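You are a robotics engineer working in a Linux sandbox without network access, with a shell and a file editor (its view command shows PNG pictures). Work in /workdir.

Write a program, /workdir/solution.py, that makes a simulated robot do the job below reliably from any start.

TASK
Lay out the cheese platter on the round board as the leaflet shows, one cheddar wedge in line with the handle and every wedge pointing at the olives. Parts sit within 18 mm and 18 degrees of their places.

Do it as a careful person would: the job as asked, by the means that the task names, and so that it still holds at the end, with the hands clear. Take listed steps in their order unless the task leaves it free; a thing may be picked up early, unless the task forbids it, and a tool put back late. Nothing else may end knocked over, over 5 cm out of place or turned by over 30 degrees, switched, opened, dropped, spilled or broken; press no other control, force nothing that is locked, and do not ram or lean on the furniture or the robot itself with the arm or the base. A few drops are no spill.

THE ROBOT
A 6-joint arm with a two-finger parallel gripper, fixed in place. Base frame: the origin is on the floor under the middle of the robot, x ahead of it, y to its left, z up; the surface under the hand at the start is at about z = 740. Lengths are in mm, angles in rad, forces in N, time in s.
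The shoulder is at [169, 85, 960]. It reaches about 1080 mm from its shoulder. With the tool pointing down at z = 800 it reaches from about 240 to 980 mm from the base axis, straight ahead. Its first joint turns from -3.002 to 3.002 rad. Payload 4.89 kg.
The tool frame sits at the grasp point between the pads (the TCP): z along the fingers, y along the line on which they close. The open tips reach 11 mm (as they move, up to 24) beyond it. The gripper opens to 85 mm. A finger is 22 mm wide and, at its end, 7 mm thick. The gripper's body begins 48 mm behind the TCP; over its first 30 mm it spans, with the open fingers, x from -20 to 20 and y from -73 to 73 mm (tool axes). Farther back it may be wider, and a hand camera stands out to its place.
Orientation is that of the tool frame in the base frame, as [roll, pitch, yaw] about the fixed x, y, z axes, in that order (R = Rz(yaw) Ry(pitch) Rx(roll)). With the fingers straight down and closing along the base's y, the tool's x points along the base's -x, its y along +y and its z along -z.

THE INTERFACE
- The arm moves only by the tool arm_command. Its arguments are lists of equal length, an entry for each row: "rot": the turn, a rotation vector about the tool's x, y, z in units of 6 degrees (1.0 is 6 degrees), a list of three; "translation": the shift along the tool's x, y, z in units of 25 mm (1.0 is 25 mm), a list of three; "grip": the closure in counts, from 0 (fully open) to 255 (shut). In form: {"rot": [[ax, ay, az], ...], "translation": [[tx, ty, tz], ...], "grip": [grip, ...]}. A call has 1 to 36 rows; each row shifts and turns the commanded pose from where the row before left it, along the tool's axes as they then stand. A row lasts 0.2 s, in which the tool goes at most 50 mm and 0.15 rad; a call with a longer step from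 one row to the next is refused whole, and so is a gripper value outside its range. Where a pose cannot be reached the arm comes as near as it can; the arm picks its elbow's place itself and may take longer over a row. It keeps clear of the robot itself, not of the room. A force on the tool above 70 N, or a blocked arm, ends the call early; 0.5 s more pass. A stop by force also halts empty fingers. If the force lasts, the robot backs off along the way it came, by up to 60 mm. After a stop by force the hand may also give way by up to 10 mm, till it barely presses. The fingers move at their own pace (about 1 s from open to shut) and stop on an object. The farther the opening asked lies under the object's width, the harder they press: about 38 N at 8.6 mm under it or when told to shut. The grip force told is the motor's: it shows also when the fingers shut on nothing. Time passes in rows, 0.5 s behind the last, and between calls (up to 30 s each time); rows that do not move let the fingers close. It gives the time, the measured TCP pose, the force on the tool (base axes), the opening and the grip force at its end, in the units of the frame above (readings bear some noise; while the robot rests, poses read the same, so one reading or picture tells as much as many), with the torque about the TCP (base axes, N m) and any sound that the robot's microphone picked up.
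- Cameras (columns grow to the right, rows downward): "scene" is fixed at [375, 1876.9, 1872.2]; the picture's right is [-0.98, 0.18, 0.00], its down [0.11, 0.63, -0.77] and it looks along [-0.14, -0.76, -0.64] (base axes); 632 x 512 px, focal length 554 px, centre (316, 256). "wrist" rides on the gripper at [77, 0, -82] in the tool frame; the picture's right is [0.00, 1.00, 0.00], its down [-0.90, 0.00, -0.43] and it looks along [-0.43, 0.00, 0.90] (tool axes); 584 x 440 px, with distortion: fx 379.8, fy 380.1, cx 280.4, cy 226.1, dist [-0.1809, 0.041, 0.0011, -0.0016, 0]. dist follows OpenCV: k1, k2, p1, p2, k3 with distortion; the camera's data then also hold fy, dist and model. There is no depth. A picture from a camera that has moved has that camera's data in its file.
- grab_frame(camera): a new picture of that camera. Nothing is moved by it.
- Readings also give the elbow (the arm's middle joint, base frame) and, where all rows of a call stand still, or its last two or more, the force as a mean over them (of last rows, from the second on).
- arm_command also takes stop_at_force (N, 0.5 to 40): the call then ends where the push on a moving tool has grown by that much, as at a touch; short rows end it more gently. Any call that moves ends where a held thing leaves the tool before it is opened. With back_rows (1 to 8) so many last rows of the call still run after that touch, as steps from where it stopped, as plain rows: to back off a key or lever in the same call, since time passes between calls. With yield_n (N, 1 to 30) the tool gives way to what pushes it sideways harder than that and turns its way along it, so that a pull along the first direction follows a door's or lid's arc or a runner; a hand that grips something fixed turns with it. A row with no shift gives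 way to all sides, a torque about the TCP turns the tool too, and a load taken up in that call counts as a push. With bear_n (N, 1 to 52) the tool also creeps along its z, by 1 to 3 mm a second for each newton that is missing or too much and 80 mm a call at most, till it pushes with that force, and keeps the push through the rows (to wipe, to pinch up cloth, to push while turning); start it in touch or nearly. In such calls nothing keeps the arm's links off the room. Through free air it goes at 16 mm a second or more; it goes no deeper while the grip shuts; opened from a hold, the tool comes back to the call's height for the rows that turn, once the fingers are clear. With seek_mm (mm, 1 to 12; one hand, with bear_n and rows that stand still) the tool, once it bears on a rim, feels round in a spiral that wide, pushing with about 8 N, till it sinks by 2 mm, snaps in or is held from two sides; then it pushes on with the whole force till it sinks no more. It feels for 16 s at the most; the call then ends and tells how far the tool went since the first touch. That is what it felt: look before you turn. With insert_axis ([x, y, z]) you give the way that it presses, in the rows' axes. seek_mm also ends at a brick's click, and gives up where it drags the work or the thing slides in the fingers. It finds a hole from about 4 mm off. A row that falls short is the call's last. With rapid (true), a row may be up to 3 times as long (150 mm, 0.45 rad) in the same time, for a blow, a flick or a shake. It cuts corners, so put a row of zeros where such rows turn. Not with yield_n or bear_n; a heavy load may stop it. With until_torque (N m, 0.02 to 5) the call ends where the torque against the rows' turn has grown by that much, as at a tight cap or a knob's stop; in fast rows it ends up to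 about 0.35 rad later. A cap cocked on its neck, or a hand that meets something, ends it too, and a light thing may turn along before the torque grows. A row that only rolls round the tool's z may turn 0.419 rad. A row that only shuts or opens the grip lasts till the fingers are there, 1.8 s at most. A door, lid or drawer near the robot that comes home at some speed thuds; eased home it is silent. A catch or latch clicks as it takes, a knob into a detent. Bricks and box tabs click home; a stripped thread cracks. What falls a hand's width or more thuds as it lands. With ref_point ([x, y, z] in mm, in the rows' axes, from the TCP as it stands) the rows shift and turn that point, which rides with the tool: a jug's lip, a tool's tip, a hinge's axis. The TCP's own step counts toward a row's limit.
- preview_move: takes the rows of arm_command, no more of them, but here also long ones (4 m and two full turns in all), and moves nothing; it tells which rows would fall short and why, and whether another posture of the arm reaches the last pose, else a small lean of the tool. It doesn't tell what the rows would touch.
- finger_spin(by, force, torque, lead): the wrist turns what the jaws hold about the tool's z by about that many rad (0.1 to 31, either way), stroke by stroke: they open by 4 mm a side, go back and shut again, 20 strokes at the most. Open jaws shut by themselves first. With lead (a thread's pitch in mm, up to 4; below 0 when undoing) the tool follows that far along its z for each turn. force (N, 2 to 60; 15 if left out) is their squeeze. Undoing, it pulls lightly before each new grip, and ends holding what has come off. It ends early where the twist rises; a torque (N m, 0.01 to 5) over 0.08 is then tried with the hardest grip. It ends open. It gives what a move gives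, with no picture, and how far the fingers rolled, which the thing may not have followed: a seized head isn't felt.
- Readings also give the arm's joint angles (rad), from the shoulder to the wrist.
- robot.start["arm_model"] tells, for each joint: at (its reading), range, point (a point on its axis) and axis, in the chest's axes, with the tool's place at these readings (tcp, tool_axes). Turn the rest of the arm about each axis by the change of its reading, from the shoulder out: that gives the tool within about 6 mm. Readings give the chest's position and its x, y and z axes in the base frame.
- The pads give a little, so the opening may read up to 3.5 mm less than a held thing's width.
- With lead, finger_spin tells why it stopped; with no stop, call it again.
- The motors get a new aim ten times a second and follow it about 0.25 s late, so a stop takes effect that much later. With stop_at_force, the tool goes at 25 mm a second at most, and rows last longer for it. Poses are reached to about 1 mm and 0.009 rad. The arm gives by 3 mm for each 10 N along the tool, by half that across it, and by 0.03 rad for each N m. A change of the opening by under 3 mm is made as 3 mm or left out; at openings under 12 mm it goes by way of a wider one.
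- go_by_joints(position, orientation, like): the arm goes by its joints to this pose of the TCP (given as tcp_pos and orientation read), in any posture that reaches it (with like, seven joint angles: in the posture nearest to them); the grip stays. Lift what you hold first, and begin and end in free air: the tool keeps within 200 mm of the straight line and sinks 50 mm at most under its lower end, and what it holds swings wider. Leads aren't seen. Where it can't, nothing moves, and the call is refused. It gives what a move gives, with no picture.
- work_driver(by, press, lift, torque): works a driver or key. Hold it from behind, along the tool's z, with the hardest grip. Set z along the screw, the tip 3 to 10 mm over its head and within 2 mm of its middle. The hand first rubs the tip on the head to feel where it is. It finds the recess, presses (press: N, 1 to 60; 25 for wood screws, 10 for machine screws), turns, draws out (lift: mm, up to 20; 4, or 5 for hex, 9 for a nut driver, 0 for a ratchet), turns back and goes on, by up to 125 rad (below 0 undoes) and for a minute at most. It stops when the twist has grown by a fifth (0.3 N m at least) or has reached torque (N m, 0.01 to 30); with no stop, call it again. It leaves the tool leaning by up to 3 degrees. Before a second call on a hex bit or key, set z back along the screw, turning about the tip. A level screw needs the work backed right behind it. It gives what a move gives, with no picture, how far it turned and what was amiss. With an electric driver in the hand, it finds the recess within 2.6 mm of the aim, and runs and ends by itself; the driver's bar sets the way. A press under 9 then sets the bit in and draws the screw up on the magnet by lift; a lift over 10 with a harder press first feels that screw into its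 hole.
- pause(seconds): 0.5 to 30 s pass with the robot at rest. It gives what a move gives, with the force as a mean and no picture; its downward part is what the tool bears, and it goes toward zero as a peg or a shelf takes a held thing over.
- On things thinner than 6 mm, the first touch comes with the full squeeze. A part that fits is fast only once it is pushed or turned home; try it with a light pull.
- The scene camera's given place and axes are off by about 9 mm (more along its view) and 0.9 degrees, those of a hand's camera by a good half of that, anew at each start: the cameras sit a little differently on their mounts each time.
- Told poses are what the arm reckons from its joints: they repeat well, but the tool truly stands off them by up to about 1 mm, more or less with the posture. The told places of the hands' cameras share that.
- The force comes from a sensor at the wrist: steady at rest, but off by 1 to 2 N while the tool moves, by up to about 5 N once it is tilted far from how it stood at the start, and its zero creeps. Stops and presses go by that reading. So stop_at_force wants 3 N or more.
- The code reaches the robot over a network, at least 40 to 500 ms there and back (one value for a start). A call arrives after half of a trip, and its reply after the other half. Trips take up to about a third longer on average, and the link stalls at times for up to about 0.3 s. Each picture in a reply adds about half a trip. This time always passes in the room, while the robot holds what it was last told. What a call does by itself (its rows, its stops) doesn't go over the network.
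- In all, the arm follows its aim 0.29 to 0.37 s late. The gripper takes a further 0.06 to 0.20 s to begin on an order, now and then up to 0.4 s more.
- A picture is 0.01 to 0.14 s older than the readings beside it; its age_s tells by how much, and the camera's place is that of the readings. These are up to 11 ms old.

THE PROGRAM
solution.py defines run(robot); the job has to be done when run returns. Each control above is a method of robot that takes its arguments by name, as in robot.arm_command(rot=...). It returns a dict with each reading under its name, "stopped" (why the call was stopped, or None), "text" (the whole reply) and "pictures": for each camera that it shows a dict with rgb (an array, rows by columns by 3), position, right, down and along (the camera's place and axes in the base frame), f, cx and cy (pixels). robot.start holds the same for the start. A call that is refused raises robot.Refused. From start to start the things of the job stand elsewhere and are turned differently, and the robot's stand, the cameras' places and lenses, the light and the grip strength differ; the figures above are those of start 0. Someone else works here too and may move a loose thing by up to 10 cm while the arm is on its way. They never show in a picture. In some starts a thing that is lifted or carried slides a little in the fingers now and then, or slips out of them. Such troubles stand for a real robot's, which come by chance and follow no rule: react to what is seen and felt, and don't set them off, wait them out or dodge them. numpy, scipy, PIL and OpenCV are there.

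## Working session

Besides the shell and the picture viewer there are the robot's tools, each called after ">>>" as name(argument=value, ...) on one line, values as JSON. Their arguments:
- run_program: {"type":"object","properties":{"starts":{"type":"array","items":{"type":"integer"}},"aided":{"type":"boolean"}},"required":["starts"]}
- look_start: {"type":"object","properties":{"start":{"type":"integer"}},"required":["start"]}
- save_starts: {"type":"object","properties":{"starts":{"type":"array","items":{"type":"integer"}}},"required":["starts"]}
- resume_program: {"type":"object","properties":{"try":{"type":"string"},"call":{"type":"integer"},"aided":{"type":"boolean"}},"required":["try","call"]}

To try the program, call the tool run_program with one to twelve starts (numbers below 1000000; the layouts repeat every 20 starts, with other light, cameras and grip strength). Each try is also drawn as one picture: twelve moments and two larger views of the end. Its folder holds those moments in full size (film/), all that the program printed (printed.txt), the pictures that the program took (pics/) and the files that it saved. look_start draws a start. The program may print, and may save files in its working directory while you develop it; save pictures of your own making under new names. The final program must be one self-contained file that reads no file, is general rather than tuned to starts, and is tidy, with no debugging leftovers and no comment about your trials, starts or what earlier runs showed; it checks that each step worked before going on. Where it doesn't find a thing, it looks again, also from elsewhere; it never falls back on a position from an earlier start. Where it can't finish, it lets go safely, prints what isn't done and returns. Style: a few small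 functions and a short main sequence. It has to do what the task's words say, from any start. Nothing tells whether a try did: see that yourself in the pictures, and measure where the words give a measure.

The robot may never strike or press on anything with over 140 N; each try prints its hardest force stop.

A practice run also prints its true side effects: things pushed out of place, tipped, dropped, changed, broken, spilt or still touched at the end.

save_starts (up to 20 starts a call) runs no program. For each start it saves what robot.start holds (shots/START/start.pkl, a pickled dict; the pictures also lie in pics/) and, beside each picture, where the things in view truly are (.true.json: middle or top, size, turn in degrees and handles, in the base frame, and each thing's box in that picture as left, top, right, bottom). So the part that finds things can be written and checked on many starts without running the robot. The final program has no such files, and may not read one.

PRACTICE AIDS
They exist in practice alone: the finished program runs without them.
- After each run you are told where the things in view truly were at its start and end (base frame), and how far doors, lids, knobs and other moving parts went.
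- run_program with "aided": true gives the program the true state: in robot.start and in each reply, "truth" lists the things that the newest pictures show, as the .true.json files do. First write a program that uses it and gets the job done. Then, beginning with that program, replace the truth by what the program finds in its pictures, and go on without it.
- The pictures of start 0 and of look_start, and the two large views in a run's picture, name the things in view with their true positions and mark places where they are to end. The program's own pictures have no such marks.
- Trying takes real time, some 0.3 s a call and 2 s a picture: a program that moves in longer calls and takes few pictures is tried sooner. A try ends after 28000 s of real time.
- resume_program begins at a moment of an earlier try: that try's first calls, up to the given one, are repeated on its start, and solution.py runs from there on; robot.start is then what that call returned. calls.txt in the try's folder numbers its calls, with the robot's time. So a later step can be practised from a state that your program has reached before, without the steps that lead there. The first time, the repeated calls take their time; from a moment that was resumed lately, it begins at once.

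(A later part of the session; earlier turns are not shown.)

```bash
cd /workdir; sed -n 1,480p w/main.py
```

```text
"""Lays out the cheese platter on the round board as its leaflet shows.

Lengths are in mm and angles in rad. A pose on the table is (x, y, angle).
"""
from collections import Counter, namedtuple
from dataclasses import dataclass, replace

import cv2
import numpy as np
from scipy.optimize import least_squares
from scipy.sparse.csgraph import shortest_path
from scipy.spatial.transform import Rotation

TABLE_Z, TRAY_Z, BOARD_Z = 740.0, 744.0, 756.0
BOARD_RADIUS = 165.0
HEADROOM = 22.0                     # under a carried part: enough if it sags in the fingers, little if it falls
FIRST_JOINT = np.array([60.0, 0.0])
UP = np.array([0.0, 0.0, 1.0])
QUARTER = np.pi / 2
HOLDING = 1.5                       # N; a lesser grip force means empty fingers
STRETCH = 808.0                     # the most that upper arm and forearm are asked to span

# The leaflet's steps: kind, distance from the board's middle, degrees counter-clockwise from the handle.
LEAFLET = {'olives': (0, [0]), 'cheddar': (77, [0, 120, 240]), 'brie': (77, [60, 180, 300]),
           'honey': (124, [30]), 'almonds': (124, [150]), 'cranberries': (124, [270]),
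           'rose': (124, [90, 210, 330]), 'bar': (140, [0, 120, 240]), 'ham': (140, [60, 180, 300])}
STOCK = Counter({name: len(degrees) for name, (_, degrees) in LEAFLET.items()})
NEAR_ENOUGH = 8.0                   # mm and degrees; a part farther off is laid again
TOLERANCE = 18.0                    # mm and degrees


class Stuck(Exception):
    """The job cannot go on."""


# ---------------------------------------------------------------- geometry

def wrap(angle, period=2 * np.pi):
    return (angle + period / 2) % period - period / 2


def unit(angle):
    return np.stack([np.cos(angle), np.sin(angle)], -1)


def turned(points, angle):
    return points @ np.array([unit(angle), unit(angle + QUARTER)])


def placed(points, pose):
    return turned(points, pose[2]) + pose[:2]


def at_height(points, z):
    return np.concatenate([points, np.broadcast_to(z, np.shape(points)[:-1])[..., None]], -1)


def apart(a, b):
    return np.linalg.norm(a[..., :2] - b[..., :2], axis=-1)


def bearing(point):
    return np.arctan2(*(point[:2] - FIRST_JOINT)[::-1])


def grid(centre, radius, step):
    ticks = step * np.arange(-(radius // step), radius // step + 1)
    return np.dstack(np.meshgrid(ticks, ticks)) + centre


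def distances(corners):
    """How far along a line of corners each one lies."""
    return np.append(0, np.cumsum(np.linalg.norm(np.diff(corners, axis=0), axis=1)))


def spaced(corners, count):
    """Evenly spaced points from the first corner of a line to its last."""
    way = distances(corners)
    return np.transpose([np.interp(np.linspace(0, way[-1], count), way, values) for values in corners.T])


def outline(corners, count=60):
    """Evenly spaced points and outward normals of a counter-clockwise polygon."""
    ring = np.vstack([corners, corners[:1]])
    sides = np.diff(ring, axis=0)
    lengths = np.hypot(*sides.T)
    ends = np.cumsum(lengths)
    along = (np.arange(count) + 0.5) * ends[-1] / count
    i = np.searchsorted(ends, along)
    directions = sides[i] / lengths[i, None]
    return ring[i + 1] - directions * (ends[i] - along)[:, None], turned(directions, -QUARTER)


def wedge(length, width):
    half = np.array([(length / 2 - 0.5, width / 4), (length / 2 - 2.2, width / 2), (-length / 2, 1.7)])
    return outline(np.vstack([half, half[::-1] * [1, -1]]))


def block(length, width, ahead=0.0):
    return outline(np.array([(-1, -1), (1, -1), (1, 1), (-1, 1)]) * [length / 2, width / 2] + [ahead, 0])


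def disc(diameter, ahead=0.0):
    normals = unit(np.radians(np.arange(0, 360, 6)))
    return diameter / 2 * normals + [ahead, 0], normals


# ---------------------------------------------------------------- the parts

@dataclass
class Shape:
    """A part as it rests; its x axis runs from a wedge's tip to its back, or along a bar or roll."""
    outline: tuple
    period: float                   # the turn after which it looks the same, 0 if round
    height: float
    seen_at: float                  # the height of the face that is seen from above
    grips: dict                     # cost by the hand's heading to the x axis, in degrees
    face: tuple = None              # the outline of that face, if it is not level
    slant: float = 0.0              # how steeply it then rises along x
    belly: tuple = ()               # depths under the face, with the share of its size there, that show beside it
    swings: dict = None             # by heading, the hand's leans at taking and at laying that bring it upright

    def __post_init__(self):
        spots, normals = self.face = self.face or self.outline
        self.body = np.vstack([self.on_face(share * spots, depth) for depth, share in [(0, 1), *self.belly]])
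        self.mouth = self.on_face(spots - 3.2 * normals)

    def on_face(self, spots, depth=0.0):
        """Points of the face's plane, or so deep under it, as points in space from its middle."""
        return at_height(spots, -depth) @ Rotation.from_rotvec([0, self.slant, 0]).as_matrix()


def tipped_pot(diameter, height):
    belly = [(height * depth, np.sqrt(1 - 0.6 * depth ** 2)) for depth in (0.25, 0.5, 0.75, 1)]
    swings = {heading: (-40, 8) if heading < 90 else (8, -40) for heading in ABOUT_AXIS}
    return Shape(disc(diameter, -9), 2 * np.pi, height + 20, height, ABOUT_AXIS, disc(diameter), -1.05, belly, swings)


def tipped_wedge(thickness, slant):
    """It is swung over when held from tip to back; held by its faces it can only be moved to more room."""
    return Shape(block(61, thickness, 5), 2 * np.pi, 36, 19, {90: 0, -90: 0, 0: 1.2, 180: 1.2},
                 block(61, thickness), slant, swings={90: (0, -56), -90: (0, -56)})


ABOUT_AXIS = {0: 0, 180: 0, 15: 0.3, -15: 0.3, 165: 0.3, 195: 0.3}
SMALL_POTS = ('honey', 'almonds', 'cranberries')
POTS, MEATS = ('olives', *SMALL_POTS), ('rose', 'ham')
UPRIGHT = {
    'olives': Shape(disc(54.6), 0, 34, 34, {0: 0}),
    'cheddar': Shape(wedge(62, 35.6), 2 * np.pi, 20, 20, {**ABOUT_AXIS, 90: 0.8, -90: 0.8, 150: 2, 210: 2}),
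    'brie': Shape(wedge(60, 38), 2 * np.pi, 22, 22, {**ABOUT_AXIS, 90: 1, -90: 1}),
    **dict.fromkeys(SMALL_POTS, Shape(disc(46), 0, 28, 28, {0: 0})),
    'rose': Shape(disc(34), 0, 24, 18, {0: 0}),
    'bar': Shape(block(42, 22), np.pi, 19, 19, {0: 0, 90: 0.3}),
    'ham': Shape(block(52, 21), np.pi, 17, 9, {90: 0})}
TIPPED = {'olives': tipped_pot(54.6, 34), 'cheddar': tipped_wedge(20, 0.52), 'brie': tipped_wedge(22, 0.58),
          **dict.fromkeys(SMALL_POTS, tipped_pot(46, 28))}

# Bounds on each kind's traits: redness and yellowness beside the board's wood, grain, mottle, contrast, fit.
LOOKS = {
    'olives': [(-0.35, 0.1), (-0.1, 1.0), (0.05, 9), (0, 9), (0.4, 9), (0.46, 1)],
    'cheddar': [(-0.12, 0.45), (0.04, 1.3), (0, 0.06), (0, 0.25), (0.12, 9), (0.48, 1)],
    'brie': [(-0.42, -0.12), (-0.35, -0.08), (0, 0.04), (0, 0.04), (0.018, 9), (0.48, 1)],
    'honey': [(-0.3, 0.5), (-0.25, 1.9), (0, 0.05), (0, 9), (0.1, 9), (0.48, 1)],
    'almonds': [(0.03, 0.38), (0.08, 0.5), (0.05, 9), (0, 9), (0.4, 9), (0.46, 1)],
    'cranberries': [(-0.1, 0.55), (-0.45, -0.05), (0.05, 9), (0, 9), (0.4, 9), (0.46, 1)],
    'rose': [(0.25, 1.0), (-0.23, 0.15), (0.045, 9), (0, 9), (0.2, 9), (0.56, 1)],
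    'bar': [(-0.4, -0.04), (-0.14, 0.17), (0, 0.05), (0, 0.12), (0.06, 9), (0.48, 1)],
    'ham': [(0.12, 0.65), (-0.28, 0.03), (0, 0.09), (0, 0.35), (0.15, 9), (0.5, 1)]}
TIPPED_LOOKS = {
    'cheddar': [(-0.05, 0.45), (0.15, 1.3), (0, 0.06), (0, 0.25), (0, 9), (0.5, 1)],
    'brie': [(-0.35, -0.04), (-0.1, 0.3), (0, 0.04), (0, 0.12), (0.06, 9), (0.48, 1)],
    **{name: LOOKS[name][:2] + [(0, 9), (0, 9), (0.12, 9), (0.48, 1)] for name in POTS}}
BLEACHED = [(-0.15, 0), (-0.1, 0), (0, 0), (0, 0.06), (0, 0), (0, 0)]       # added where a face is overexposed


@dataclass(eq=False)
class Part:
    name: str
    pose: np.ndarray
    tipped: bool = False
    perch: float = 0.0              # how far it is propped up by something under it
    fit: float = 0.0

    @property
    def shape(self):
        return (TIPPED if self.tipped else UPRIGHT)[self.name]

    @property
    def looks(self):
        return np.array((TIPPED_LOOKS if self.tipped else LOOKS)[self.name])

    @property
    def edge(self):
        return placed(self.shape.outline[0], self.pose)

    def overlaps(self, other):
        area, _ = cv2.intersectConvexConvex(*(cv2.convexHull(np.float32(part.edge)) for part in (self, other)))
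        return area > 120

    def error(self, other):
        """The greater of the distance (mm) and the turn (degrees) to the other, if that is alike."""
        if (self.name, self.tipped) != (other.name, other.tipped):
            return np.inf
        turn = wrap(self.pose[2] - other.pose[2], self.shape.period) if self.shape.period else 0
        return max(apart(self.pose, other.pose), np.degrees(abs(turn)))


# ---------------------------------------------------------------- seeing the board

class Picture:
    """A wrist picture as log lightness, redness and yellowness. mount corrects the camera's told place."""

    def __init__(self, shot, mount):
        self.shot, self.mount = shot, mount
        self.place = np.array(shot['position'], float)
        self.axes = np.array([shot['right'], shot['down'], shot['along']], float)
        self.centre = (self.place + self.axes[2] * (BOARD_Z - self.place[2]) / self.axes[2, 2])[:2]
        blur = max(0.7, 250 / (self.place[2] - BOARD_Z))
        r, g, b = cv2.split(np.log(cv2.GaussianBlur(shot['rgb'].astype(np.float32), (0, 0), blur) + 6))
        self.colour = cv2.merge([(r + g + b) / 3, r - g, g - b])

    def project(self, points):
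        local = (points - self.place) @ self.axes.T - self.mount[:3]
        local = local @ Rotation.from_rotvec(self.mount[3:]).as_matrix()
        x, y = np.moveaxis(local[..., :2] / np.maximum(local[..., 2:], 1), -1, 0).clip(-1.3, 1.3)
        k1, k2, p1, p2, k3 = self.shot['dist']
        rr = x * x + y * y
        gain = 1 + rr * (k1 + rr * (k2 + rr * k3))
        u = self.shot['f'] * (x * gain + 2 * p1 * x * y + p2 * (rr + 2 * x * x)) + self.shot['cx']
        v = self.shot['fy'] * (y * gain + 2 * p2 * x * y + p1 * (rr + 2 * y * y)) + self.shot['cy']
        return np.stack([u, v], -1)

    def sample(self, points):
        """Colours at a table of points in space; NaN outside the picture."""
        pixels = self.project(points).astype(np.float32)
        return cv2.remap(self.colour, pixels, None, cv2.INTER_LINEAR, borderValue=(np.nan,) * 3)

    def board_tint(self, points):
        return self.sample(points) @ np.float32([0, 1, -0.3])

    def covers(self, point):
        return bool(np.all(abs(self.project(at_height(point, BOARD_Z)) - (292, 220)) < (310, 240)))

    def shows(self, part):
        """Whether the part would be seen whole, clear of the borders and of the open fingers."""
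        u, v = self.project(at_height(part.edge, BOARD_Z + 12)).T
        return bool(np.all((abs(u - 292) < 275) & (v > 15) & (v < np.where(abs(u - 275) < 120, 420, 275))))


# Points (x, y) and normals of the board's edge, with the handle along x.
RIM = np.hstack([BOARD_RADIUS * unit(np.radians(np.arange(15, 346, 3))), unit(np.radians(np.arange(15, 346, 3)))])
HANDLE = np.array([(x, 26.0 * side, 0, side) for x in range(174, 204, 3) for side in (-1, 1)]
                  + [(222, y, 1, 0) for y in range(-6, 7, 3)])


def board_in_plane(picture, z, step=3.0):
    """The board's rough pose if it lies at that height, and how much of its rim and of its handle shows."""
    cells = grid(picture.centre, 600, step)
    tint = cv2.GaussianBlur(picture.board_tint(at_height(cells, z)), (5, 5), 1.2)
    fall = -np.nan_to_num(np.dstack(np.gradient(tint)[::-1]))
    fall /= np.hypot(np.linalg.norm(fall, axis=2, keepdims=True), 0.01)
    ring = grid(0, BOARD_RADIUS + 2 * step, step)
    radius = np.maximum(np.linalg.norm(ring, axis=2, keepdims=True), 1)
    weight = np.maximum(1 - abs(radius - BOARD_RADIUS) / step, 0)
    rim = sum(cv2.filter2D(fall[..., i], -1, (ring / radius * weight / weight.sum())[..., i]) for i in (0, 1))
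    centre = cells.reshape(-1, 2)[rim.argmax()]

    def handle(angle):
        spots = (turned(HANDLE[:, :2], angle) + centre - cells[0, 0]) / step
        column, row = np.rint(spots).astype(int).clip(0, len(cells) - 1).T
        return (fall[row, column] * turned(HANDLE[:, 2:], angle)).sum(1).mean()

    angle = max(np.radians(np.arange(-180, 180)), key=handle)
    return np.append(centre, angle), rim.max(), handle(angle)


def spot_board(picture):
    """The best of several heights, as the camera may sit nearer or farther than told."""
    return max((board_in_plane(picture, BOARD_Z + off) for off in (-16, -4, 8, 20)), key=lambda found: found[1])


def board_edge(picture, pose):
    """Points and normals of the board's outline: its foot where the side faces the camera, else its top."""
    edge = np.vstack([RIM, HANDLE])
    points, normals = placed(edge[:, :2], pose), turned(edge[:, 2:], pose[2])
    facing = ((picture.place[:2] - points) * normals).sum(1) > 0
    return at_height(points, np.where(facing, TABLE_Z, BOARD_Z)), at_height(normals, 0.0)


def trace_board(picture, pose, reach):
    """Indices and pixels of the outline's points that show as a step from board to table."""
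    points, normals = board_edge(picture, pose)
    offsets = np.arange(-reach - 2, reach + 2.1, 0.25)
    tint = picture.board_tint(points[:, None] + offsets[:, None] * normals[:, None])
    fall = np.nan_to_num(cv2.blur(tint[:, :-12] - tint[:, 12:], (5, 1)))
    best = fall.argmax(1)
    seen = np.flatnonzero((fall.max(1) > 0.06) & (best > 0) & (best < fall.shape[1] - 1))
    return seen, picture.project(points[seen] + offsets[best[seen] + 6, None] * normals[seen])


def fit_board(pictures, guess, reaches):
    """Fits the board's pose, and the camera's mount if the guess has one appended. Also gives the share that fits."""
    scale = np.array([30, 30, 0.1, 12, 12, 12, 0.015, 0.015, 0.015])[:len(guess)]

    def misfit(change):
        x, errors = guess + scale * change, []
        for picture, (seen, pixels) in zip(pictures, traces):
            picture.mount = x[3:] if len(x) > 3 else picture.mount
            points, normals = (a[seen] for a in board_edge(picture, x))
            model = picture.project(points)
            along = picture.project(points + np.cross(UP, normals)) - model
            errors.append(((pixels - model) * turned(along, QUARTER)).sum(1) / np.linalg.norm(along, axis=1))
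        return np.concatenate(errors + [change])

    change = np.zeros(len(guess))
    for reach in reaches:
        traces = [trace_board(picture, guess + scale * change, reach) for picture in pictures]
        change = least_squares(misfit, change, loss='cauchy', f_scale=reach / 5).x
    share = np.sum(abs(misfit(change)[:-len(guess)]) < 1.5) / len(pictures) / (len(RIM) + len(HANDLE))
    return guess + scale * change, share


@dataclass
class Board:
    pose: np.ndarray
    found_at: np.ndarray
    wood: np.ndarray

    def under_leaflet(self, point):
        """Whether a point lies where the leaflet stands, beyond the handle; its drawings are no parts."""
        ahead, aside = turned(point[:2] - self.found_at[:2], -self.found_at[2])
        return ahead > 215 and abs(aside) < 260

    def floor(self, points):
        return np.where(apart(points, self.pose) < BOARD_RADIUS, BOARD_Z, TRAY_Z)

    def foot(self, part):
        return self.floor(part.pose) + part.perch

    def places(self, name):
        """That kind as it is to lie: wedges point at the middle, bars and rolls lie along the rim."""
        radius, degrees = LEAFLET[name]
        across = QUARTER if UPRIGHT[name].period == np.pi else 0
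        return [Part(name, np.append(self.pose[:2] + radius * unit(angle), angle + across))
                for angle in self.pose[2] + np.radians(degrees)]


# ---------------------------------------------------------------- seeing the parts

def edge_field(colour, step):
    """Edges as doubled-angle vectors of length up to 1, whatever their contrast and sign."""
    dy, dx = np.nan_to_num(np.gradient(colour, step, axis=(0, 1)))
    field = cv2.merge([(dx * dx - dy * dy).sum(2), 2 * (dx * dy).sum(2)])
    power = cv2.dilate((dx * dx + dy * dy).sum(2), np.ones((3, 3))) + 0.008 ** 2
    return cv2.GaussianBlur(field / power[..., None], (0, 0), 0.6 / step)


def contours(part, angle, eye):
    """Points and normals of the edges that a part so turned shows to the eye, in the level plane through its face."""
    def silhouette(points):
        level, rise = turned(points[:, :2], angle), points[:, 2:]
        return outline(cv2.convexHull(np.float32(level + (level - eye[:2]) * rise / (eye[2] - rise)))[:, 0])

    bodies = [part.shape.body, part.shape.mouth] if part.name in POTS else [part.shape.body]
    return np.hstack([silhouette(body) for body in bodies])


def outline_fit(field, step, points, normals):
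    """For each cell, how well the edges follow those contours set there."""
    half = int(np.hypot(*points.T).max() / step) + 2
    columns, rows = np.maximum(1 - abs(np.arange(-half, half + 1) - points.T[..., None] / step), 0)
    doubled = unit(2 * np.arctan2(normals[:, 1], normals[:, 0])) / len(points)
    return sum(cv2.filter2D(field[..., i], -1, rows.T * doubled[:, i] @ columns) for i in (0, 1))


def scan(picture, board, guess, radius, step, turns):
    """Parts like the guess whose outline fits the picture's edges within that radius and those turns, best first."""
    cells = grid(guess.pose[:2], radius + 36, step)
    colour = picture.sample(at_height(cells, board.floor(cells) + guess.perch + guess.shape.seen_at))
    if guess.name in MEATS:         # petals and marbling make edges all over, but the redness is even
        colour = cv2.GaussianBlur(colour @ np.float32([0, 1, -1]), (0, 0), 1.5 / step)[..., None]
    field = edge_field(colour, step)
    eye = picture.place - at_height(guess.pose[:2], board.foot(guess) + guess.shape.seen_at)
    angles = guess.pose[2] + np.radians(turns if guess.shape.period else [0])
    fits = np.array([outline_fit(field, step, *contours(guess, angle, eye)) for angle in angles])
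    fit = fits.max(0) * (apart(cells, guess.pose) <= radius)
    peaks = (fit == cv2.dilate(fit, np.ones((11, 11)))) & (fit > 0.28)
    poses = np.dstack([cells, angles[fits.argmax(0)]])[peaks]
    return sorted((replace(guess, pose=pose, fit=f) for pose, f in zip(poses, fit[peaks])), key=lambda part: -part.fit)


def traits(picture, board, part):
    """Redness, yellowness, grain and mottle of the face, its contrast all round and its fit; and if it is bleached."""
    shape = part.shape
    points, normals = shape.face

    def colours(spots, height):
        spots = shape.on_face(spots)
        return picture.sample(at_height(placed(spots[..., :2], part.pose), board.foot(part) + height + spots[..., 2]))

    inside = colours(np.linspace(0.1, 0.7, 7)[:, None, None] * points, shape.seen_at)
    colour = np.median(inside, (0, 1))
    grain = np.median(abs(np.diff(inside[:6, :, 0], 2, axis=0)))
    mottle = np.percentile(np.linalg.norm((inside - colour)[..., 1:], axis=2), 80)
    if part.name in POTS:
        light = colours(points - np.array([0.5, 1.5, 2.5, 4, 5.5])[:, None, None] * normals, shape.seen_at)[..., 0]
        contrast = light[:3].max(0) - light[3:].min(0)
    else:
        facing = turned(normals, part.pose[2]) @ (picture.place[:2] - part.pose[:2]) > 0
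        outside = colours((points + 3.5 * normals)[None], np.where(facing, 0, shape.height))[0]
        contrast = np.linalg.norm((outside - colour) * [0.2, 1, 1], axis=1)
    bleached = np.mean(inside @ [1, 2 / 3, 1 / 3] > np.log(256)) > 0.2          # the red channel is at its limit
    return np.array([*(colour[1:] - board.wood), grain, mottle, np.percentile(contrast, 15), part.fit]), bleached


def looks_right(picture, board, part, rigour=1.0):
    """Whether the traits lie within that kind's bounds; under 1, any contrast and that share of the fit will do."""
    bounds = part.looks
    if rigour < 1:
        bounds[-2:, 0] = -np.inf, rigour * bounds[-1, 0]
    if part.fit < bounds[-1, 0]:
        return False
    found, bleached = traits(picture, board, part)
    low, high = (bounds + BLEACHED if bleached and not part.tipped else bounds).T
    return bool(np.all((low <= found) & (found <= high)))


def stands_out(picture, board, part):
    """Whether the outline is beyond doubt, whatever the light does to the colours."""
    contrast, fit = part.looks[-2:, 0]
    return part.fit > fit + 0.05 and traits(picture, board, part)[0][-2] > contrast


def measure(picture, board, part):
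    """The part measured finely close to where it is thought to be, or None if it isn't there."""
    for best in scan(picture, board, part, 8, 0.75, np.arange(-9, 10, 1.5))[:1]:
        if apart(best.pose, part.pose) < 7:
            return best if looks_right(picture, board, best, 0.85) or stands_out(picture, board, best) else None
    return None


def find_parts(picture, board, radius, names, tipped=False):
    """The parts of those kinds that show within the radius of the picture's middle."""
    # A slanting face looks different from place to place, so tipped parts are sought tile by tile.
    tiles, reach = (grid(picture.centre, radius, 70).reshape(-1, 2), 50) if tipped else ([picture.centre], radius)
    found = []
    for guess in [Part(name, np.append(tile, 0), tipped) for name in names for tile in tiles if picture.covers(tile)]:
        for rough in scan(picture, board, guess, reach, 2.0, np.arange(0, np.degrees(guess.shape.period), 7.5)):
            if picture.shows(rough) and looks_right(picture, board, rough, 0.7):
                found.append(measure(picture, board, rough))
    return [part for part in found if part and looks_right(picture, board, part)]


# ---------------------------------------------------------------- the arm

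class Hand(namedtuple('Hand', 'point heading lean')):
    """A tool pose: the camera looks toward heading, and the fingers lean that way from straight down."""

    @property
    def axes(self):
        return Rotation.from_euler('ZY', [self.heading, -self.lean]).as_matrix() @ np.diag([-1.0, 1.0, -1.0])

    @property
    def wrist(self):
        return self.point - 242 * self.axes[:, 2]

    def moved(self, shift):
        return self._replace(point=self.point + shift)

    def raised(self, by):
        return self.moved(by * UP)

    def posture(self):
        """The direction of the arm's plane, and the distance from the shoulder to the first wrist joint."""
        wrist = self.wrist - np.append(FIRST_JOINT, 960)
        plane = np.arctan2(wrist[1], wrist[0]) - np.arcsin(134 / max(np.hypot(*wrist[:2]), 135))
        link = np.cross(self.axes[:, 2], np.append(unit(plane + QUARTER), 0))
        joint = wrist - 100 * link / np.linalg.norm(link)
        return plane, np.hypot(joint[:2] @ unit(plane), joint[2])
```

```bash
cd /workdir; sed -n 480,940p w/main.py
```

```text
        return plane, np.hypot(joint[:2] @ unit(plane), joint[2])

    def reachable(self):
        plane, stretch = self.posture()
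        return stretch < STRETCH and abs(wrap(self.heading - plane)) < 2.9 and apart(self.point, FIRST_JOINT) > 220

    def drawn_in(self):
        """This pose, moved toward the base as far as the arm is too short for it."""
        plane, stretch = self.posture()
        return self.moved(min(STRETCH - stretch, 0) * np.append(unit(plane), 0))


class Arm:
    def __init__(self, robot):
        self.robot, self.counts = robot, 0
        self.read(robot.start)

    def read(self, reply):
        self.width, self.squeeze = reply['gripper_width'], reply['grip_force']
        self.axes = Rotation.from_euler('xyz', reply['orientation']).as_matrix()
        heading = np.arctan2(self.axes[1, 1], self.axes[0, 1]) - QUARTER
        lean = np.arctan2(self.axes[:2, 2] @ unit(heading), -self.axes[2, 2])
        self.hand = Hand(np.array(reply['tcp_pos'], float), heading, lean)

    def send(self, turns, shifts, **options):
        """Runs rows of turns (rad) and shifts (mm); False if they were stopped."""
        for i in range(0, len(turns), 36):
            rows = slice(i, i + 36)
            reply = self.robot.arm_command(rot=(np.degrees(turns[rows]) / 6).tolist(),
                                           translation=(shifts[rows] / 25).tolist(),
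                                           grip=[self.counts] * len(turns[rows]), **options)
            self.read(reply)
            if reply['stopped']:
                return False
        return True

    def go(self, goal, step=40, via=(), **options):
        """Moves in straight lines, turning the way that keeps the last joint off its limit; whether it got there."""
        start = self.hand
        before, after = start.posture()[0], goal.posture()[0]
        turn = after + wrap(goal.heading - after) - before - wrap(start.heading - before)
        tilt, corners = goal.lean - start.lean, np.array([start.point, *via, goal.point])
        count = int(np.hypot(distances(corners)[-1] / step, np.hypot(turn, tilt) / 0.13)) + 2
        path = [Hand(point, start.heading + turn * t, start.lean + tilt * t).drawn_in()
                for point, t in zip(spaced(corners, count), np.linspace(0, 1, count))][1:]
        frames = np.array([self.axes] + [hand.axes for hand in path])
        turns = Rotation.from_matrix(frames[:-1].transpose(0, 2, 1) @ frames[1:]).as_rotvec()
        shifts = np.einsum('ni,nij->nj', np.diff([hand.point for hand in [start] + path], axis=0), frames[:-1])
        return self.send(turns, shifts, **options) and np.linalg.norm(self.hand.point - goal.point) < 12

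    def lower(self, goal):
        """Goes down gently till there or in touch; gives the height left."""
        self.go(goal, step=4, stop_at_force=4)
        return self.hand.point[2] - goal.point[2]

    def ask_opening(self, width):
        self.counts = int(np.clip(round((85 - width) * 3), 0, 255))

    def grip(self, width):
        self.ask_opening(width)
        for _ in range(3):
            if self.send(np.zeros((4, 3)), np.zeros((4, 3))):
                return

    def rise_to(self, z):
        self.go(self.hand.raised(max(z - self.hand.point[2], 0)), step=20)

    def set_down(self):
        """Lowers what the fingers still hold till it touches."""
        if self.squeeze > HOLDING:
            self.lower(self.hand.raised(TABLE_Z + 15 - self.hand.point[2]))

    def let_go(self, width):
        """Opens a little beyond that width and lifts the fingers clear."""
        self.grip(width + 11)
        self.rise_to(BOARD_Z + 85)

    def view(self, point, distance, heading):
        """Aims the camera at a point of the table, from as straight above as the arm reaches."""
        self.ask_opening(85)
        for tilt in np.radians(np.arange(0, 51, 10)):
            hand = Hand(None, heading, tilt - np.radians(25.5))
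            camera = np.append(point[:2] - distance * np.sin(tilt) * unit(heading), BOARD_Z + distance * np.cos(tilt))
            hand = hand._replace(point=camera - hand.axes @ [77, 0, -82])
            if hand.reachable():
                return self.go(hand)
        return False


# ---------------------------------------------------------------- planning a move

Move = namedtuple('Move', 'cost part goal width pick place blocker')
CRAMPED, TAKEN = 1.5, 10.0          # costs: a finger would land on a neighbour; something lies on the goal
LEANS = [0, 8, -8, -14, -20, -25, -30, -35, -40]


def span(shape, offset):
    """The middle and the width of what lies between the pads when the hand heads that way over a part."""
    along, across = turned(outline(shape.outline[0], 600)[0], -offset).T
    low, high = np.percentile(across[abs(along) <= 11], [0, 100])
    return (low + high) / 2, high - low


def grasp(part, floor, offset, lean, middle, width):
    """The hand that holds the part, a pot by its rim, with the finger tips just clear of the floor."""
    tip = 24 - 13.3 * ((width - 12) / 73) ** 2
    height = tip * np.cos(lean) + 11 * abs(np.sin(lean)) + 3.5
    waist, heading = part.shape.seen_at if part.name in POTS else 11, part.pose[2] + offset
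    point = part.pose[:2] + turned(np.array([(waist - height) * np.tan(lean), middle]), heading)
    return Hand(np.append(point, floor + height), heading, lean)


def squeezed(name, width):
    """The opening to ask for: firm, but short of what would dent the soft kinds."""
    return {'brie': 0.97 * width - 3.9, 'ham': width - 3.8}.get(name, width - 6.5)


def crowding(hand, width, edges):
    """For each outline, a cost that grows as the open fingers come near it."""
    along, across = abs(turned(edges - hand.point[:2], -hand.heading)).T
    gaps = np.array([along - 11 - 15 * abs(hand.lean), abs(across - width / 2 - 9) - 9])
    clearance = (np.linalg.norm(gaps.clip(0), axis=0) + gaps.max(0).clip(max=0)).min(0).clip(max=15)
    return 0.3 * (2 - clearance).clip(0) + 0.02 * (15 - clearance)


def effort(hand, width, edges, board, misses):
    """The cost of a grasp: endless out of reach, and high among other things or where the same one has failed."""
    if not (hand.reachable() and hand.raised(65).reachable()) or board.under_leaflet(hand.wrist):
        return np.inf
    twist = abs(wrap(hand.heading - hand.posture()[0]))
    failures = sum(apart(miss.point, hand.point) < 8 and abs(wrap(miss.heading - hand.heading, np.pi)) < 0.15
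                   for miss in misses)
    return crowding(hand, width, edges).sum() + 0.08 * twist + 0.7 * failures


def plan(part, goal, others, board, misses):
    """The cheapest way to take the part to the goal, or None; with the neighbour that is in its way, if any."""
    edges = np.array([other.edge for other in others]).reshape(-1, 60, 2)
    taken = TAKEN * (apart(edges[:, :, None], goal.edge).min((1, 2)) < 3)
    rim = placed(disc(2 * BOARD_RADIUS)[0], board.pose)

    def best(thing, lean, period):
        floor = board.foot(thing)
        around = edges if floor >= BOARD_Z else np.vstack([edges, rim[None]])
        hands = [grasp(thing, floor, np.radians(heading) + spin, np.radians(lean), middle, width)
                 for spin in np.arange(0, 6.28, period or np.radians(15))]
        return min(((effort(hand, width, around, board, misses), hand) for hand in hands), key=lambda pair: pair[0])

    shape, moves = part.shape, []
    for heading, cost in shape.grips.items():
        middle, width = span(shape, np.radians(heading))
        for first, last in [shape.swings[heading]] if heading in (shape.swings or ()) else zip(LEANS, LEANS):
            taking, pick = best(part, first, shape.period)
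            laying, place = best(goal, last, 0 if part.tipped else shape.period)
            if taking + laying < np.inf:
                trouble = taken + crowding(pick, width, edges) + crowding(place, width, edges)
                blocker = others[trouble.argmax()] if trouble.max(initial=0) > CRAMPED else None
                moves.append(Move(cost + taking + laying + taken.sum() + 2 * abs(pick.lean),
                                  part, goal, width, pick, place, blocker))
                break
    return min(moves, key=lambda move: move.cost, default=None)


def skyline(part, others, board, cell=3.0, size=500):
    """A function that gives the least height at which the part's foot, and the fingers, pass over points."""
    def index(points):
        return np.rint((points - board.pose[:2]) / cell + size / 2).astype(np.int32).clip(0, size - 1)

    def widened(by):
        across = 2 * round((apart(part.edge, part.pose).max() + by) / cell) + 1
        return cv2.dilate(tops, cv2.getStructuringElement(cv2.MORPH_ELLIPSE, (across, across)))

    unseen = 30 if STOCK - Counter(thing.name for thing in [part, *others]) else 0      # it may lie anywhere
    tops = np.full((size, size), BOARD_Z + unseen, np.float32)
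    for other in others:
        top = max(board.foot(other) + other.shape.height, BOARD_Z + unseen)
        cv2.fillConvexPoly(tops, index(other.edge), float(top))
    least = np.maximum(widened(2) + HEADROOM, widened(12) + 3).T
    return lambda points: least[tuple(np.moveaxis(index(points), -1, 0))]


def route(move, others, board):
    """A low way for the held part's foot: round the other things where it can, else over them."""
    height = skyline(move.part, others, board)
    ring = unit(np.radians(np.arange(-90, 270, 15)))
    far_side = np.minimum(205 * ring[:13], [185, 205])          # on the near side the table ends
    stops = np.vstack([move.part.pose[:2], move.goal.pose[:2], placed(np.vstack([140 * ring, far_side]), board.pose)])
    lines = np.linspace(stops[:, None], stops, 80)
    risk = 0.3 * (height(lines) - BOARD_Z - HEADROOM) + 2 * (abs(apart(lines, board.pose) - BOARD_RADIUS) < 18)
    costs = apart(stops[:, None], stops) * (1 + risk.mean(0)) + 5
    previous, order = shortest_path(costs, indices=0, return_predecessors=True)[1], [1]
    while order[0] != 0:
        order.insert(0, previous[order[0]])
    points = spaced(stops[order], 150)
    way = distances(points)
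    return at_height(points, (height(points) - (abs(way[:, None] - way) - 15).clip(0)).max(1))


# ---------------------------------------------------------------- the job

class Platter:
    """What is known of the board and the parts, and the steps that change it."""

    def __init__(self, robot):
        self.robot, self.arm = robot, Arm(robot)
        self.mount, self.board = np.zeros(6), None
        self.parts, self.tray_spots, self.misses = [], [], []
        self.searched_out = STOCK   # the count of parts that a whole search has left as it was

    @property
    def stock(self):
        return Counter(part.name for part in self.parts)

    def snap(self):
        return Picture(self.robot.grab_frame(camera='wrist')['pictures']['wrist'], self.mount)

    def view_board(self, centre, turn=0.0):
        heading = bearing(centre) + turn
        self.arm.view(centre[:2] + 45 * unit(heading), 440, heading)
        return self.snap()

    def find_board(self):
        """Sweeps the table for the board; gives its rough pose and a picture of it from above."""
        for distance, direction in [(d, a) for d in (450, 330) for a in (-0.25, 0.45, -0.95, 1.15)]:
            self.arm.go(Hand(np.append(FIRST_JOINT + distance * unit(direction), 1200), direction, 0.0))
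            pose, rim, _ = spot_board(self.snap())
            for turn in (0, -1.2, 1.2) if rim > 0.4 else ():
                picture = self.view_board(pose, turn)
                pose, rim, handle = spot_board(picture)
                if rim > 0.55 and handle > 0.65:
                    return pose, picture
        raise Stuck('the board was not found')

    def calibrate(self):
        """Fits the board's pose and the camera's mount together, from views all round, high and low."""
        for _ in range(3):
            pose, picture = self.find_board()
            wood = np.nanmedian(picture.sample(at_height(grid(pose[:2], 110, 3), BOARD_Z)), (0, 1))[1:]
            pictures = [picture, self.view_board(pose, -1.6), self.view_board(pose, 1.6)]
            for ahead, aside, turn in ((100, 0, 2.0), (40, 130, 0.0), (100, 0, 0.0), (40, -130, 0.0), (100, 0, -2.2)):
                heading = bearing(pose) + turn
                spot = pose[:2] + turned(np.array([ahead, aside]), heading)
                self.arm.go(Hand(np.append(spot, BOARD_Z + 100), heading, 0.0))
                pictures.append(self.snap())
            x, share = fit_board(pictures, np.append(pose, self.mount), (16, 16, 8, 5, 3))
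            if share > 0.35:
                self.mount, self.board = x[3:], Board(x[:3], x[:3], wood)
                return
        raise Stuck('the board could not be measured')

    def take_stock(self, picture, radius):
        """Brings the list of parts up to date with a picture; whether all that should show were still there."""
        in_view = [old for old in self.parts if picture.shows(old) and apart(old.pose, picture.centre) < radius]
        fresh = [measure(picture, self.board, old) for old in in_view]
        self.parts = [old for old in self.parts if old not in in_view] + list(filter(None, fresh))
        lost = [name for name in STOCK - self.stock if name in TIPPED and self.tray_spots]
        found = find_parts(picture, self.board, radius, LEAFLET) + find_parts(picture, self.board, radius, lost, True)
        for part in sorted(found, key=lambda part: (part.name not in POTS, -part.fit)):
            if not self.board.under_leaflet(part.pose) and not any(map(part.overlaps, self.parts)):
                self.parts.append(part)
        return None not in fresh

    def check_board(self):
        """Measures the board and all that lies on it anew, from a second side if something seems gone."""
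        for turn in (0.0, -1.2):
            picture = self.view_board(self.board.pose, turn)
            pose, share = fit_board([picture], self.board.pose, (6, 3))
            if share < 0.6:
                pose, picture = self.find_board()
                pose, _ = fit_board([picture], pose, (6, 3))
            self.board.pose = pose
            if self.take_stock(picture, 240):
                return

    def survey(self, point, turn=0.0):
        heading = bearing(point) + turn
        if not self.board.under_leaflet(point) and self.arm.view(point[:2] + 18 * unit(heading), 390, heading):
            self.take_stock(self.snap(), 260)

    def lookouts(self):
        """Points to survey, with turns of the hand: the trays on both sides of the board first."""
        trays = [(0, 330), (0, -330)]
        spots = trays + [(0, 0), (120, 380), (120, -380), (-170, 330), (-170, -330), (-220, 0), (0, 480), (0, -480)]
        return [(placed(np.array(spot), self.board.found_at), turn)
                for spot, turn in zip(trays + spots + trays, [0, 0] + [-1.3] * len(spots) + [1.3, 1.3])]

    def survey_trays(self):
        for lookout in self.lookouts()[:2]:
            self.survey(*lookout)
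        self.tray_spots = [part.pose for part in self.parts]
        self.search(self.board.pose)

    def search(self, near):
        """Looks round, first near that point, till every part is accounted for."""
        elsewhere = sorted(self.lookouts(), key=lambda lookout: apart(lookout[0], near))
        for lookout in [(near, turn) for turn in (0, -1.3, 1.3)] + elsewhere:
            if self.stock in (STOCK, self.searched_out):
                return
            self.survey(*lookout)
        self.searched_out = self.stock

    def open_places(self, name, tolerance=NEAR_ENOUGH):
        return [goal for goal in self.board.places(name) if all(goal.error(p) >= tolerance for p in self.parts)]

    def loose(self, name):
        return [part for part in self.parts
                if part.name == name and all(part.error(goal) >= NEAR_ENOUGH for goal in self.board.places(name))]

    def parking(self, part):
        """Free spots on the trays in easy reach, to put a part out of the way or to set it upright."""
        edges = np.vstack([other.edge for other in self.parts if other is not part])
        return [Part(part.name, spot) for spot in self.tray_spots
                if apart(edges, spot).min() > 45 and apart(spot, FIRST_JOINT) < 860]

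    def best_move(self, part, goals):
        others = [other for other in self.parts if other is not part]
        moves = filter(None, (plan(part, goal, others, self.board, self.misses) for goal in goals))
        return min(moves, key=lambda move: move.cost + apart(part.pose, move.goal.pose) / 1000, default=None)

    def unblocked(self, move):
        """That move, or first one that takes the thing in its way to its own place or back to a tray."""
        if move and move.blocker:
            stray = move.blocker in self.loose(move.blocker.name) and not move.blocker.tipped
            goals = self.open_places(move.blocker.name) if stray else []
            clearing = self.best_move(move.blocker, goals + self.parking(move.blocker))
            if clearing and clearing.cost < move.cost:
                return self.unblocked(clearing)
        return move if move and move.cost < TAKEN else None

    def next_move(self, name):
        """A move toward laying that kind, for the loose part nearest the board's middle; looks round if need be."""
        for lookout in [None] + self.lookouts():
            if lookout:
                self.survey(*lookout)
            goals = self.open_places(name)
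            if not goals:
                break
            for part in sorted(self.loose(name), key=lambda part: apart(part.pose, self.board.pose)):
                move = self.unblocked(self.best_move(part, self.parking(part) if part.tipped else goals))
                if move:
                    return move
        return None

    def approach(self, move):
        """Comes down over the part, measuring it till two looks agree; gives the move made exact, or None."""
        self.arm.ask_opening(move.width + 12)
        for height, turn_left in ((65, 0), (38, 0.2), (38, 0.2), (38, np.inf)):
            self.arm.go(move.pick.raised(height))
            picture, old = self.snap(), move.part
            guesses = [old] + [replace(old, perch=perch) for perch in (10, 20) if height == 65]
            part = next(filter(None, (measure(picture, self.board, guess) for guess in guesses)), None)
            self.parts.remove(old)
            if part is None:
                return None
            self.parts.append(part)
            move = self.best_move(part, [move.goal])
            if move is None or move.cost >= TAKEN:
                return None
            self.arm.ask_opening(move.width + 12)
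            if part.error(old) < 3.5 and abs(wrap(move.pick.heading - self.arm.hand.heading)) < turn_left:
                return move
        return None

    def pick(self, move):
        """Lowers the open fingers round the part and closes them; whether they hold it."""
        self.arm.go(move.pick.raised(38))
        by_its_tip = move.part.tipped and move.width > 60        # that lies on the floor, so feel for the floor
        self.arm.lower(move.pick.raised(-18 if by_its_tip else 0))
        if self.arm.hand.point[2] - move.pick.point[2] > (0 if by_its_tip else move.part.shape.height - 12):
            return False
        if by_its_tip:
            self.arm.go(self.arm.hand.raised(4))
        opening, yielding = squeezed(move.part.name, move.width), move.part.name == 'ham'
        self.arm.grip(opening)
        if self.arm.squeeze < 2 * HOLDING and not yielding:
            self.arm.grip(opening - 3.2)
        return self.arm.width < move.width + 3 and (self.arm.squeeze > HOLDING or yielding)

    def carry(self, move):
        """Takes the held part to its goal and sets it down; False if it didn't get there."""
        start = self.arm.hand
        end = move.place.raised(max(start.point[2] - move.pick.point[2], 0))
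        via = route(move, self.parts, self.board) + (end.point[2] - self.board.foot(move.goal)) * UP
        arrived = (self.arm.go(start.raised(via[0, 2] - start.point[2]), step=12)
                   and self.arm.go(end.raised(via[-1, 2] - end.point[2]), step=25, via=via[3:-3]))
        if arrived:
            self.arm.lower(end)
        else:
            self.arm.set_down()
        return arrived

    def lay(self, rough):
        """Makes one move, and leaves the hand open and clear whatever comes of it."""
        move = self.approach(rough)
        if move is None:
            self.misses.append(rough.pick)
            return
        self.parts.remove(move.part)        # if it stays behind, it has to be seen anew
        if not (self.pick(move) and self.carry(move)):
            self.misses.append(move.pick)
        elif not move.part.tipped:
            self.parts.append(move.goal)
        self.arm.let_go(move.width)

    def lay_kind(self, name):
        for _ in range(STOCK[name] + 3):
            move = self.next_move(name)
            if move is None:
                return
            self.lay(move)
            last_at = self.arm.hand.point
            self.check_board()
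            self.search(last_at)

    def lay_all(self):
        """Lays the kinds in the leaflet's order, and goes back to any that has come out of place."""
        rounds = Counter()
        while due := [name for name in LEAFLET if self.open_places(name) and rounds[name] < 3]:
            rounds[due[0]] += 1
            self.lay_kind(due[0])

    def undone(self):
        return [name for name in LEAFLET for _ in self.open_places(name, TOLERANCE)]


def run(robot):
    platter = Platter(robot)
    try:
        platter.arm.rise_to(1150)
        platter.calibrate()
        platter.survey_trays()
        platter.lay_all()
    except (Stuck, robot.Refused) as trouble:
        platter.arm.set_down()
        platter.arm.let_go(platter.arm.width)
        print('Stopped early:', trouble)
    undone = platter.undone() if platter.board else list(LEAFLET)
    print('Not in place: ' + ', '.join(undone) if undone else 'The platter is laid out.')
```

```bash
cd /workdir; cat w/t49.py; echo ------; cat w/t40.py; echo -----; cat w/raw.py; echo ----; cat w/t50.py; echo ----; cat w/t51.py; echo ----; cat w/t53.py
```

```text
from t40 import *
d=rd(10109); k,rim,h,x,share,wood=calib(d); F=files(d); b=S.Board(x[:3],x[:3],wood); print('wood',wood,'mount',x[3:])
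def rep(i,part):
    pic=S.Picture(shot(F[i]),x[3:])
    for m in S.scan(pic,b,part,8,.75,np.arange(-9,10,1.5))[:1]:
        t=S.traits(pic,b,m); lo,hi=np.transpose(S.LOOKS[part.name]); u,v=pic.project(S.at_height(m.pose[:2],b.foot(m)+m.shape.seen_at)).astype(int)
        w=np.nanmedian(pic.sample(S.at_height(S.grid(x[:2],110,3),S.BOARD_Z)),(0,1))
        print(i,part.name,t,'OUT',np.flatnonzero((t<lo)|(t>hi)),'rgb',pic.shot['rgb'][v,u],'wood here',w)
for i in (73,76,77,78,79,80,142):
    for g in b.places('bar')[:2]: rep(i,g)
for i in (10,20,33):
    for q in [(876,183,-32),(833,123,-35),(790,63,-38)][2*(i==33):]: rep(i,S.Part('brie',np.array([q[0],q[1],np.radians(q[2])])))
for i in (10,):
    for q in [(798,238,-30),(755,178,-34),(712,118,-38)]: rep(i,S.Part('bar',np.array([q[0],q[1],np.radians(q[2])])))
for i in (162,163):
    for n in S.LEAFLET:
        for g in b.places(n):
            pic=S.Picture(shot(F[i]),x[3:])
            if not S.measure(pic,b,g): rep(i,g)
------
from raw import *
from multiprocessing import Pool
def calib(d):
    F=files(d); P=[S.Picture(shot(f),np.zeros(6)) for f in F[:14]]
    k=next(i for i in range(2,5) if (lambda r:r[1]>.55 and r[2]>.65)(S.spot_board(P[i])))
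    pose,rim,h=S.spot_board(P[k])
    wood=np.nanmedian(P[k].sample(S.at_height(S.grid(pose[:2],110,3),S.BOARD_Z)),(0,1))[1:]
    x,share=S.fit_board(P[k:k+8],np.append(pose,np.zeros(6)),(16,16,8,5,3))
    return k,rim,h,x,share,wood
def job(d):
    k,rim,h,x,share,wood=calib(d)
    return f"{d[-3:]} k{k} rim {rim:.2f} h {h:.2f} share {share:.2f} mount {np.round(x[3:]*[1,1,1,57.3,57.3,57.3],1)}"
if __name__=='__main__':
    with Pool(4) as p: print('\n'.join(p.map(job,[rd(s) for s in range(100,120)])))
-----
from load import *
def files(d): return sorted(glob.glob(d+'/pics/*_wrist.json'),key=lambda f:int(f.split('/')[-1].split('_')[0]))
def shot(f):
    j=json.load(open(f)); j['rgb']=cv2.imread(f[:-5]+'.png')[:,:,::-1].copy(); return j
def rd(s): return sorted(glob.glob(f'runs/*_start{s}'))[-1]
def strip(items,n=4,scale=.68):
    ims=[]
    for s,i in items:
        f=files(rd(s))[i]; im=cv2.imread(f[:-5]+'.png'); cv2.putText(im,f"{s} #{i} call {f.split('/')[-1][:3]}",(5,22),0,.7,(255,0,0),2)
        ims.append(cv2.resize(im,None,fx=scale,fy=scale,interpolation=cv2.INTER_AREA))
    sheet(ims,n)
----
"""cache calibration and tray parts of the unaided runs"""
from t40 import *
import os
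class Rb:
    start=dict(gripper_width=85,grip_force=0,orientation=[np.pi,0,np.pi],tcp_pos=[400,0,1100])
C=pickle.load(open('w/cache.pkl','rb')) if os.path.exists('w/cache.pkl') else {}
for d in sys.argv[1:]:
    k,rim,h,x,share,wood=calib(d); F=files(d)
    p=S.Platter(Rb()); p.mount=x[3:]; p.board=S.Board(x[:3],x[:3],wood); i=k+8
    while sum(p.stock.values())<19 and 1000<shot(F[i])['position'][2]<1150: p.take_stock(S.Picture(shot(F[i]),p.mount),260); i+=1
    pic=S.Picture(shot(F[k]),x[3:]); w=np.nanmedian(pic.sample(S.at_height(S.grid(x[:2],110,3),S.BOARD_Z)),(0,1))
    C[d]=(k,x,wood,[(q.name,q.pose) for q in p.parts]); print(d.split('start')[1],i-k-8,'ok' if p.stock==S.STOCK else p.stock,w.round(2),end=' | ',flush=True)
pickle.dump(C,open('w/cache.pkl','wb'))
----
from t40 import *
from collections import Counter,defaultdict
C=pickle.load(open('w/cache.pkl','rb')); rows=[]
def lit(f,g):
    j=shot(f); j['rgb']=np.clip(j['rgb']*np.array(g),0,255).astype(np.uint8); return j
for d,(k,x,wood,parts) in C.items():
    if not parts: continue
    F=files(d)
    for g in (1.0,1.15):
        pic=S.Picture(lit(F[k],g),x[3:]); w=np.nanmedian(pic.sample(S.at_height(S.grid(x[:2],110,3),S.BOARD_Z)),(0,1))[1:]
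        b=S.Board(x[:3],x[:3],w); tray=[S.Part(*a) for a in parts]; laid=[q for n in S.LEAFLET for q in b.places(n)]
        for i,P in ((k+8,tray),(k+9,tray),(-1,laid if '10109' not in d else [])):
            pic=S.Picture(lit(F[i],g),x[3:])
            for q in P:
                if pic.shows(q) and S.apart(q.pose,pic.centre)<240:
                    m=S.scan(pic,b,q,7,1.0,np.arange(-6,7,2))[:1]; m=m[0] if m else q
                    t,bl=S.traits(pic,b,m); lo,hi=(m.looks+S.BLEACHED if bl else m.looks).T
                    rows.append((d.split('start')[1],g,i,q.name,t,bl,S.looks_right(pic,b,m),S.looks_right(pic,b,m,.85) or S.stands_out(pic,b,m),[('-' if t[j]<lo[j] else '+')+'rygmcf'[j] for j in range(6) if not lo[j]<=t[j]<=hi[j]]))
pickle.dump(rows,open('w/rows51.pkl','wb'))
np.set_printoptions(precision=2)
for g in (1.0,1.15):
    for n in S.LEAFLET:
        R=[r for r in rows if r[1]==g and r[3]==n]; T=np.array([r[4] for r in R])
        print(g,n[:5],len(R),'rej',sum(not r[6] for r in R),'lost',sum(not r[7] for r in R),dict(Counter(c for r in R if not r[6] for c in r[8])),' '.join(f'{a:.2f}..{c:.2f}' for a,c in zip(T.min(0),T.max(0))))
----
from t40 import *
C=pickle.load(open('w/cache.pkl','rb')); S.LOOKS['brie'][4]=(0,9); S.LOOKS['brie'][5]=(.45,1); T=[];Fa=[]
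for d,(k,x,wood,parts) in C.items():
    if not parts: continue
    F=files(d); b=S.Board(x[:3],x[:3],wood); known=[S.Part(*a) for a in parts if a[0]=='brie']+b.places('brie')
    for i,f in enumerate(F):
        j=shot(f)
        if i<k+8 or not 1000<j['position'][2]<1150 or (i>100): continue
        pic=S.Picture(j,x[3:])
        for q in S.find_parts(pic,b,260,['brie']):
            if b.under_leaflet(q.pose): continue
            t,bl=S.traits(pic,b,q); L=pic.sample(S.at_height(q.pose[None,None,:2],b.foot(q)+22))[0,0,0]
            (T if min(S.apart(q.pose,o.pose) for o in known)<9 else Fa).append((d.split('start')[1],i,q.pose[:2].round(),t[3:].round(3),bl,round(float(L),1)))
print(len(T),'true; lowest contrast',sorted(float(t[3][1]) for t in T)[:12],'lowest fit',sorted(float(t[3][2]) for t in T)[:6],'darkest',sorted(t[5] for t in T)[:5])
for f in sorted(Fa,key=lambda f:-f[3][2])[:16]: print(*f)
```

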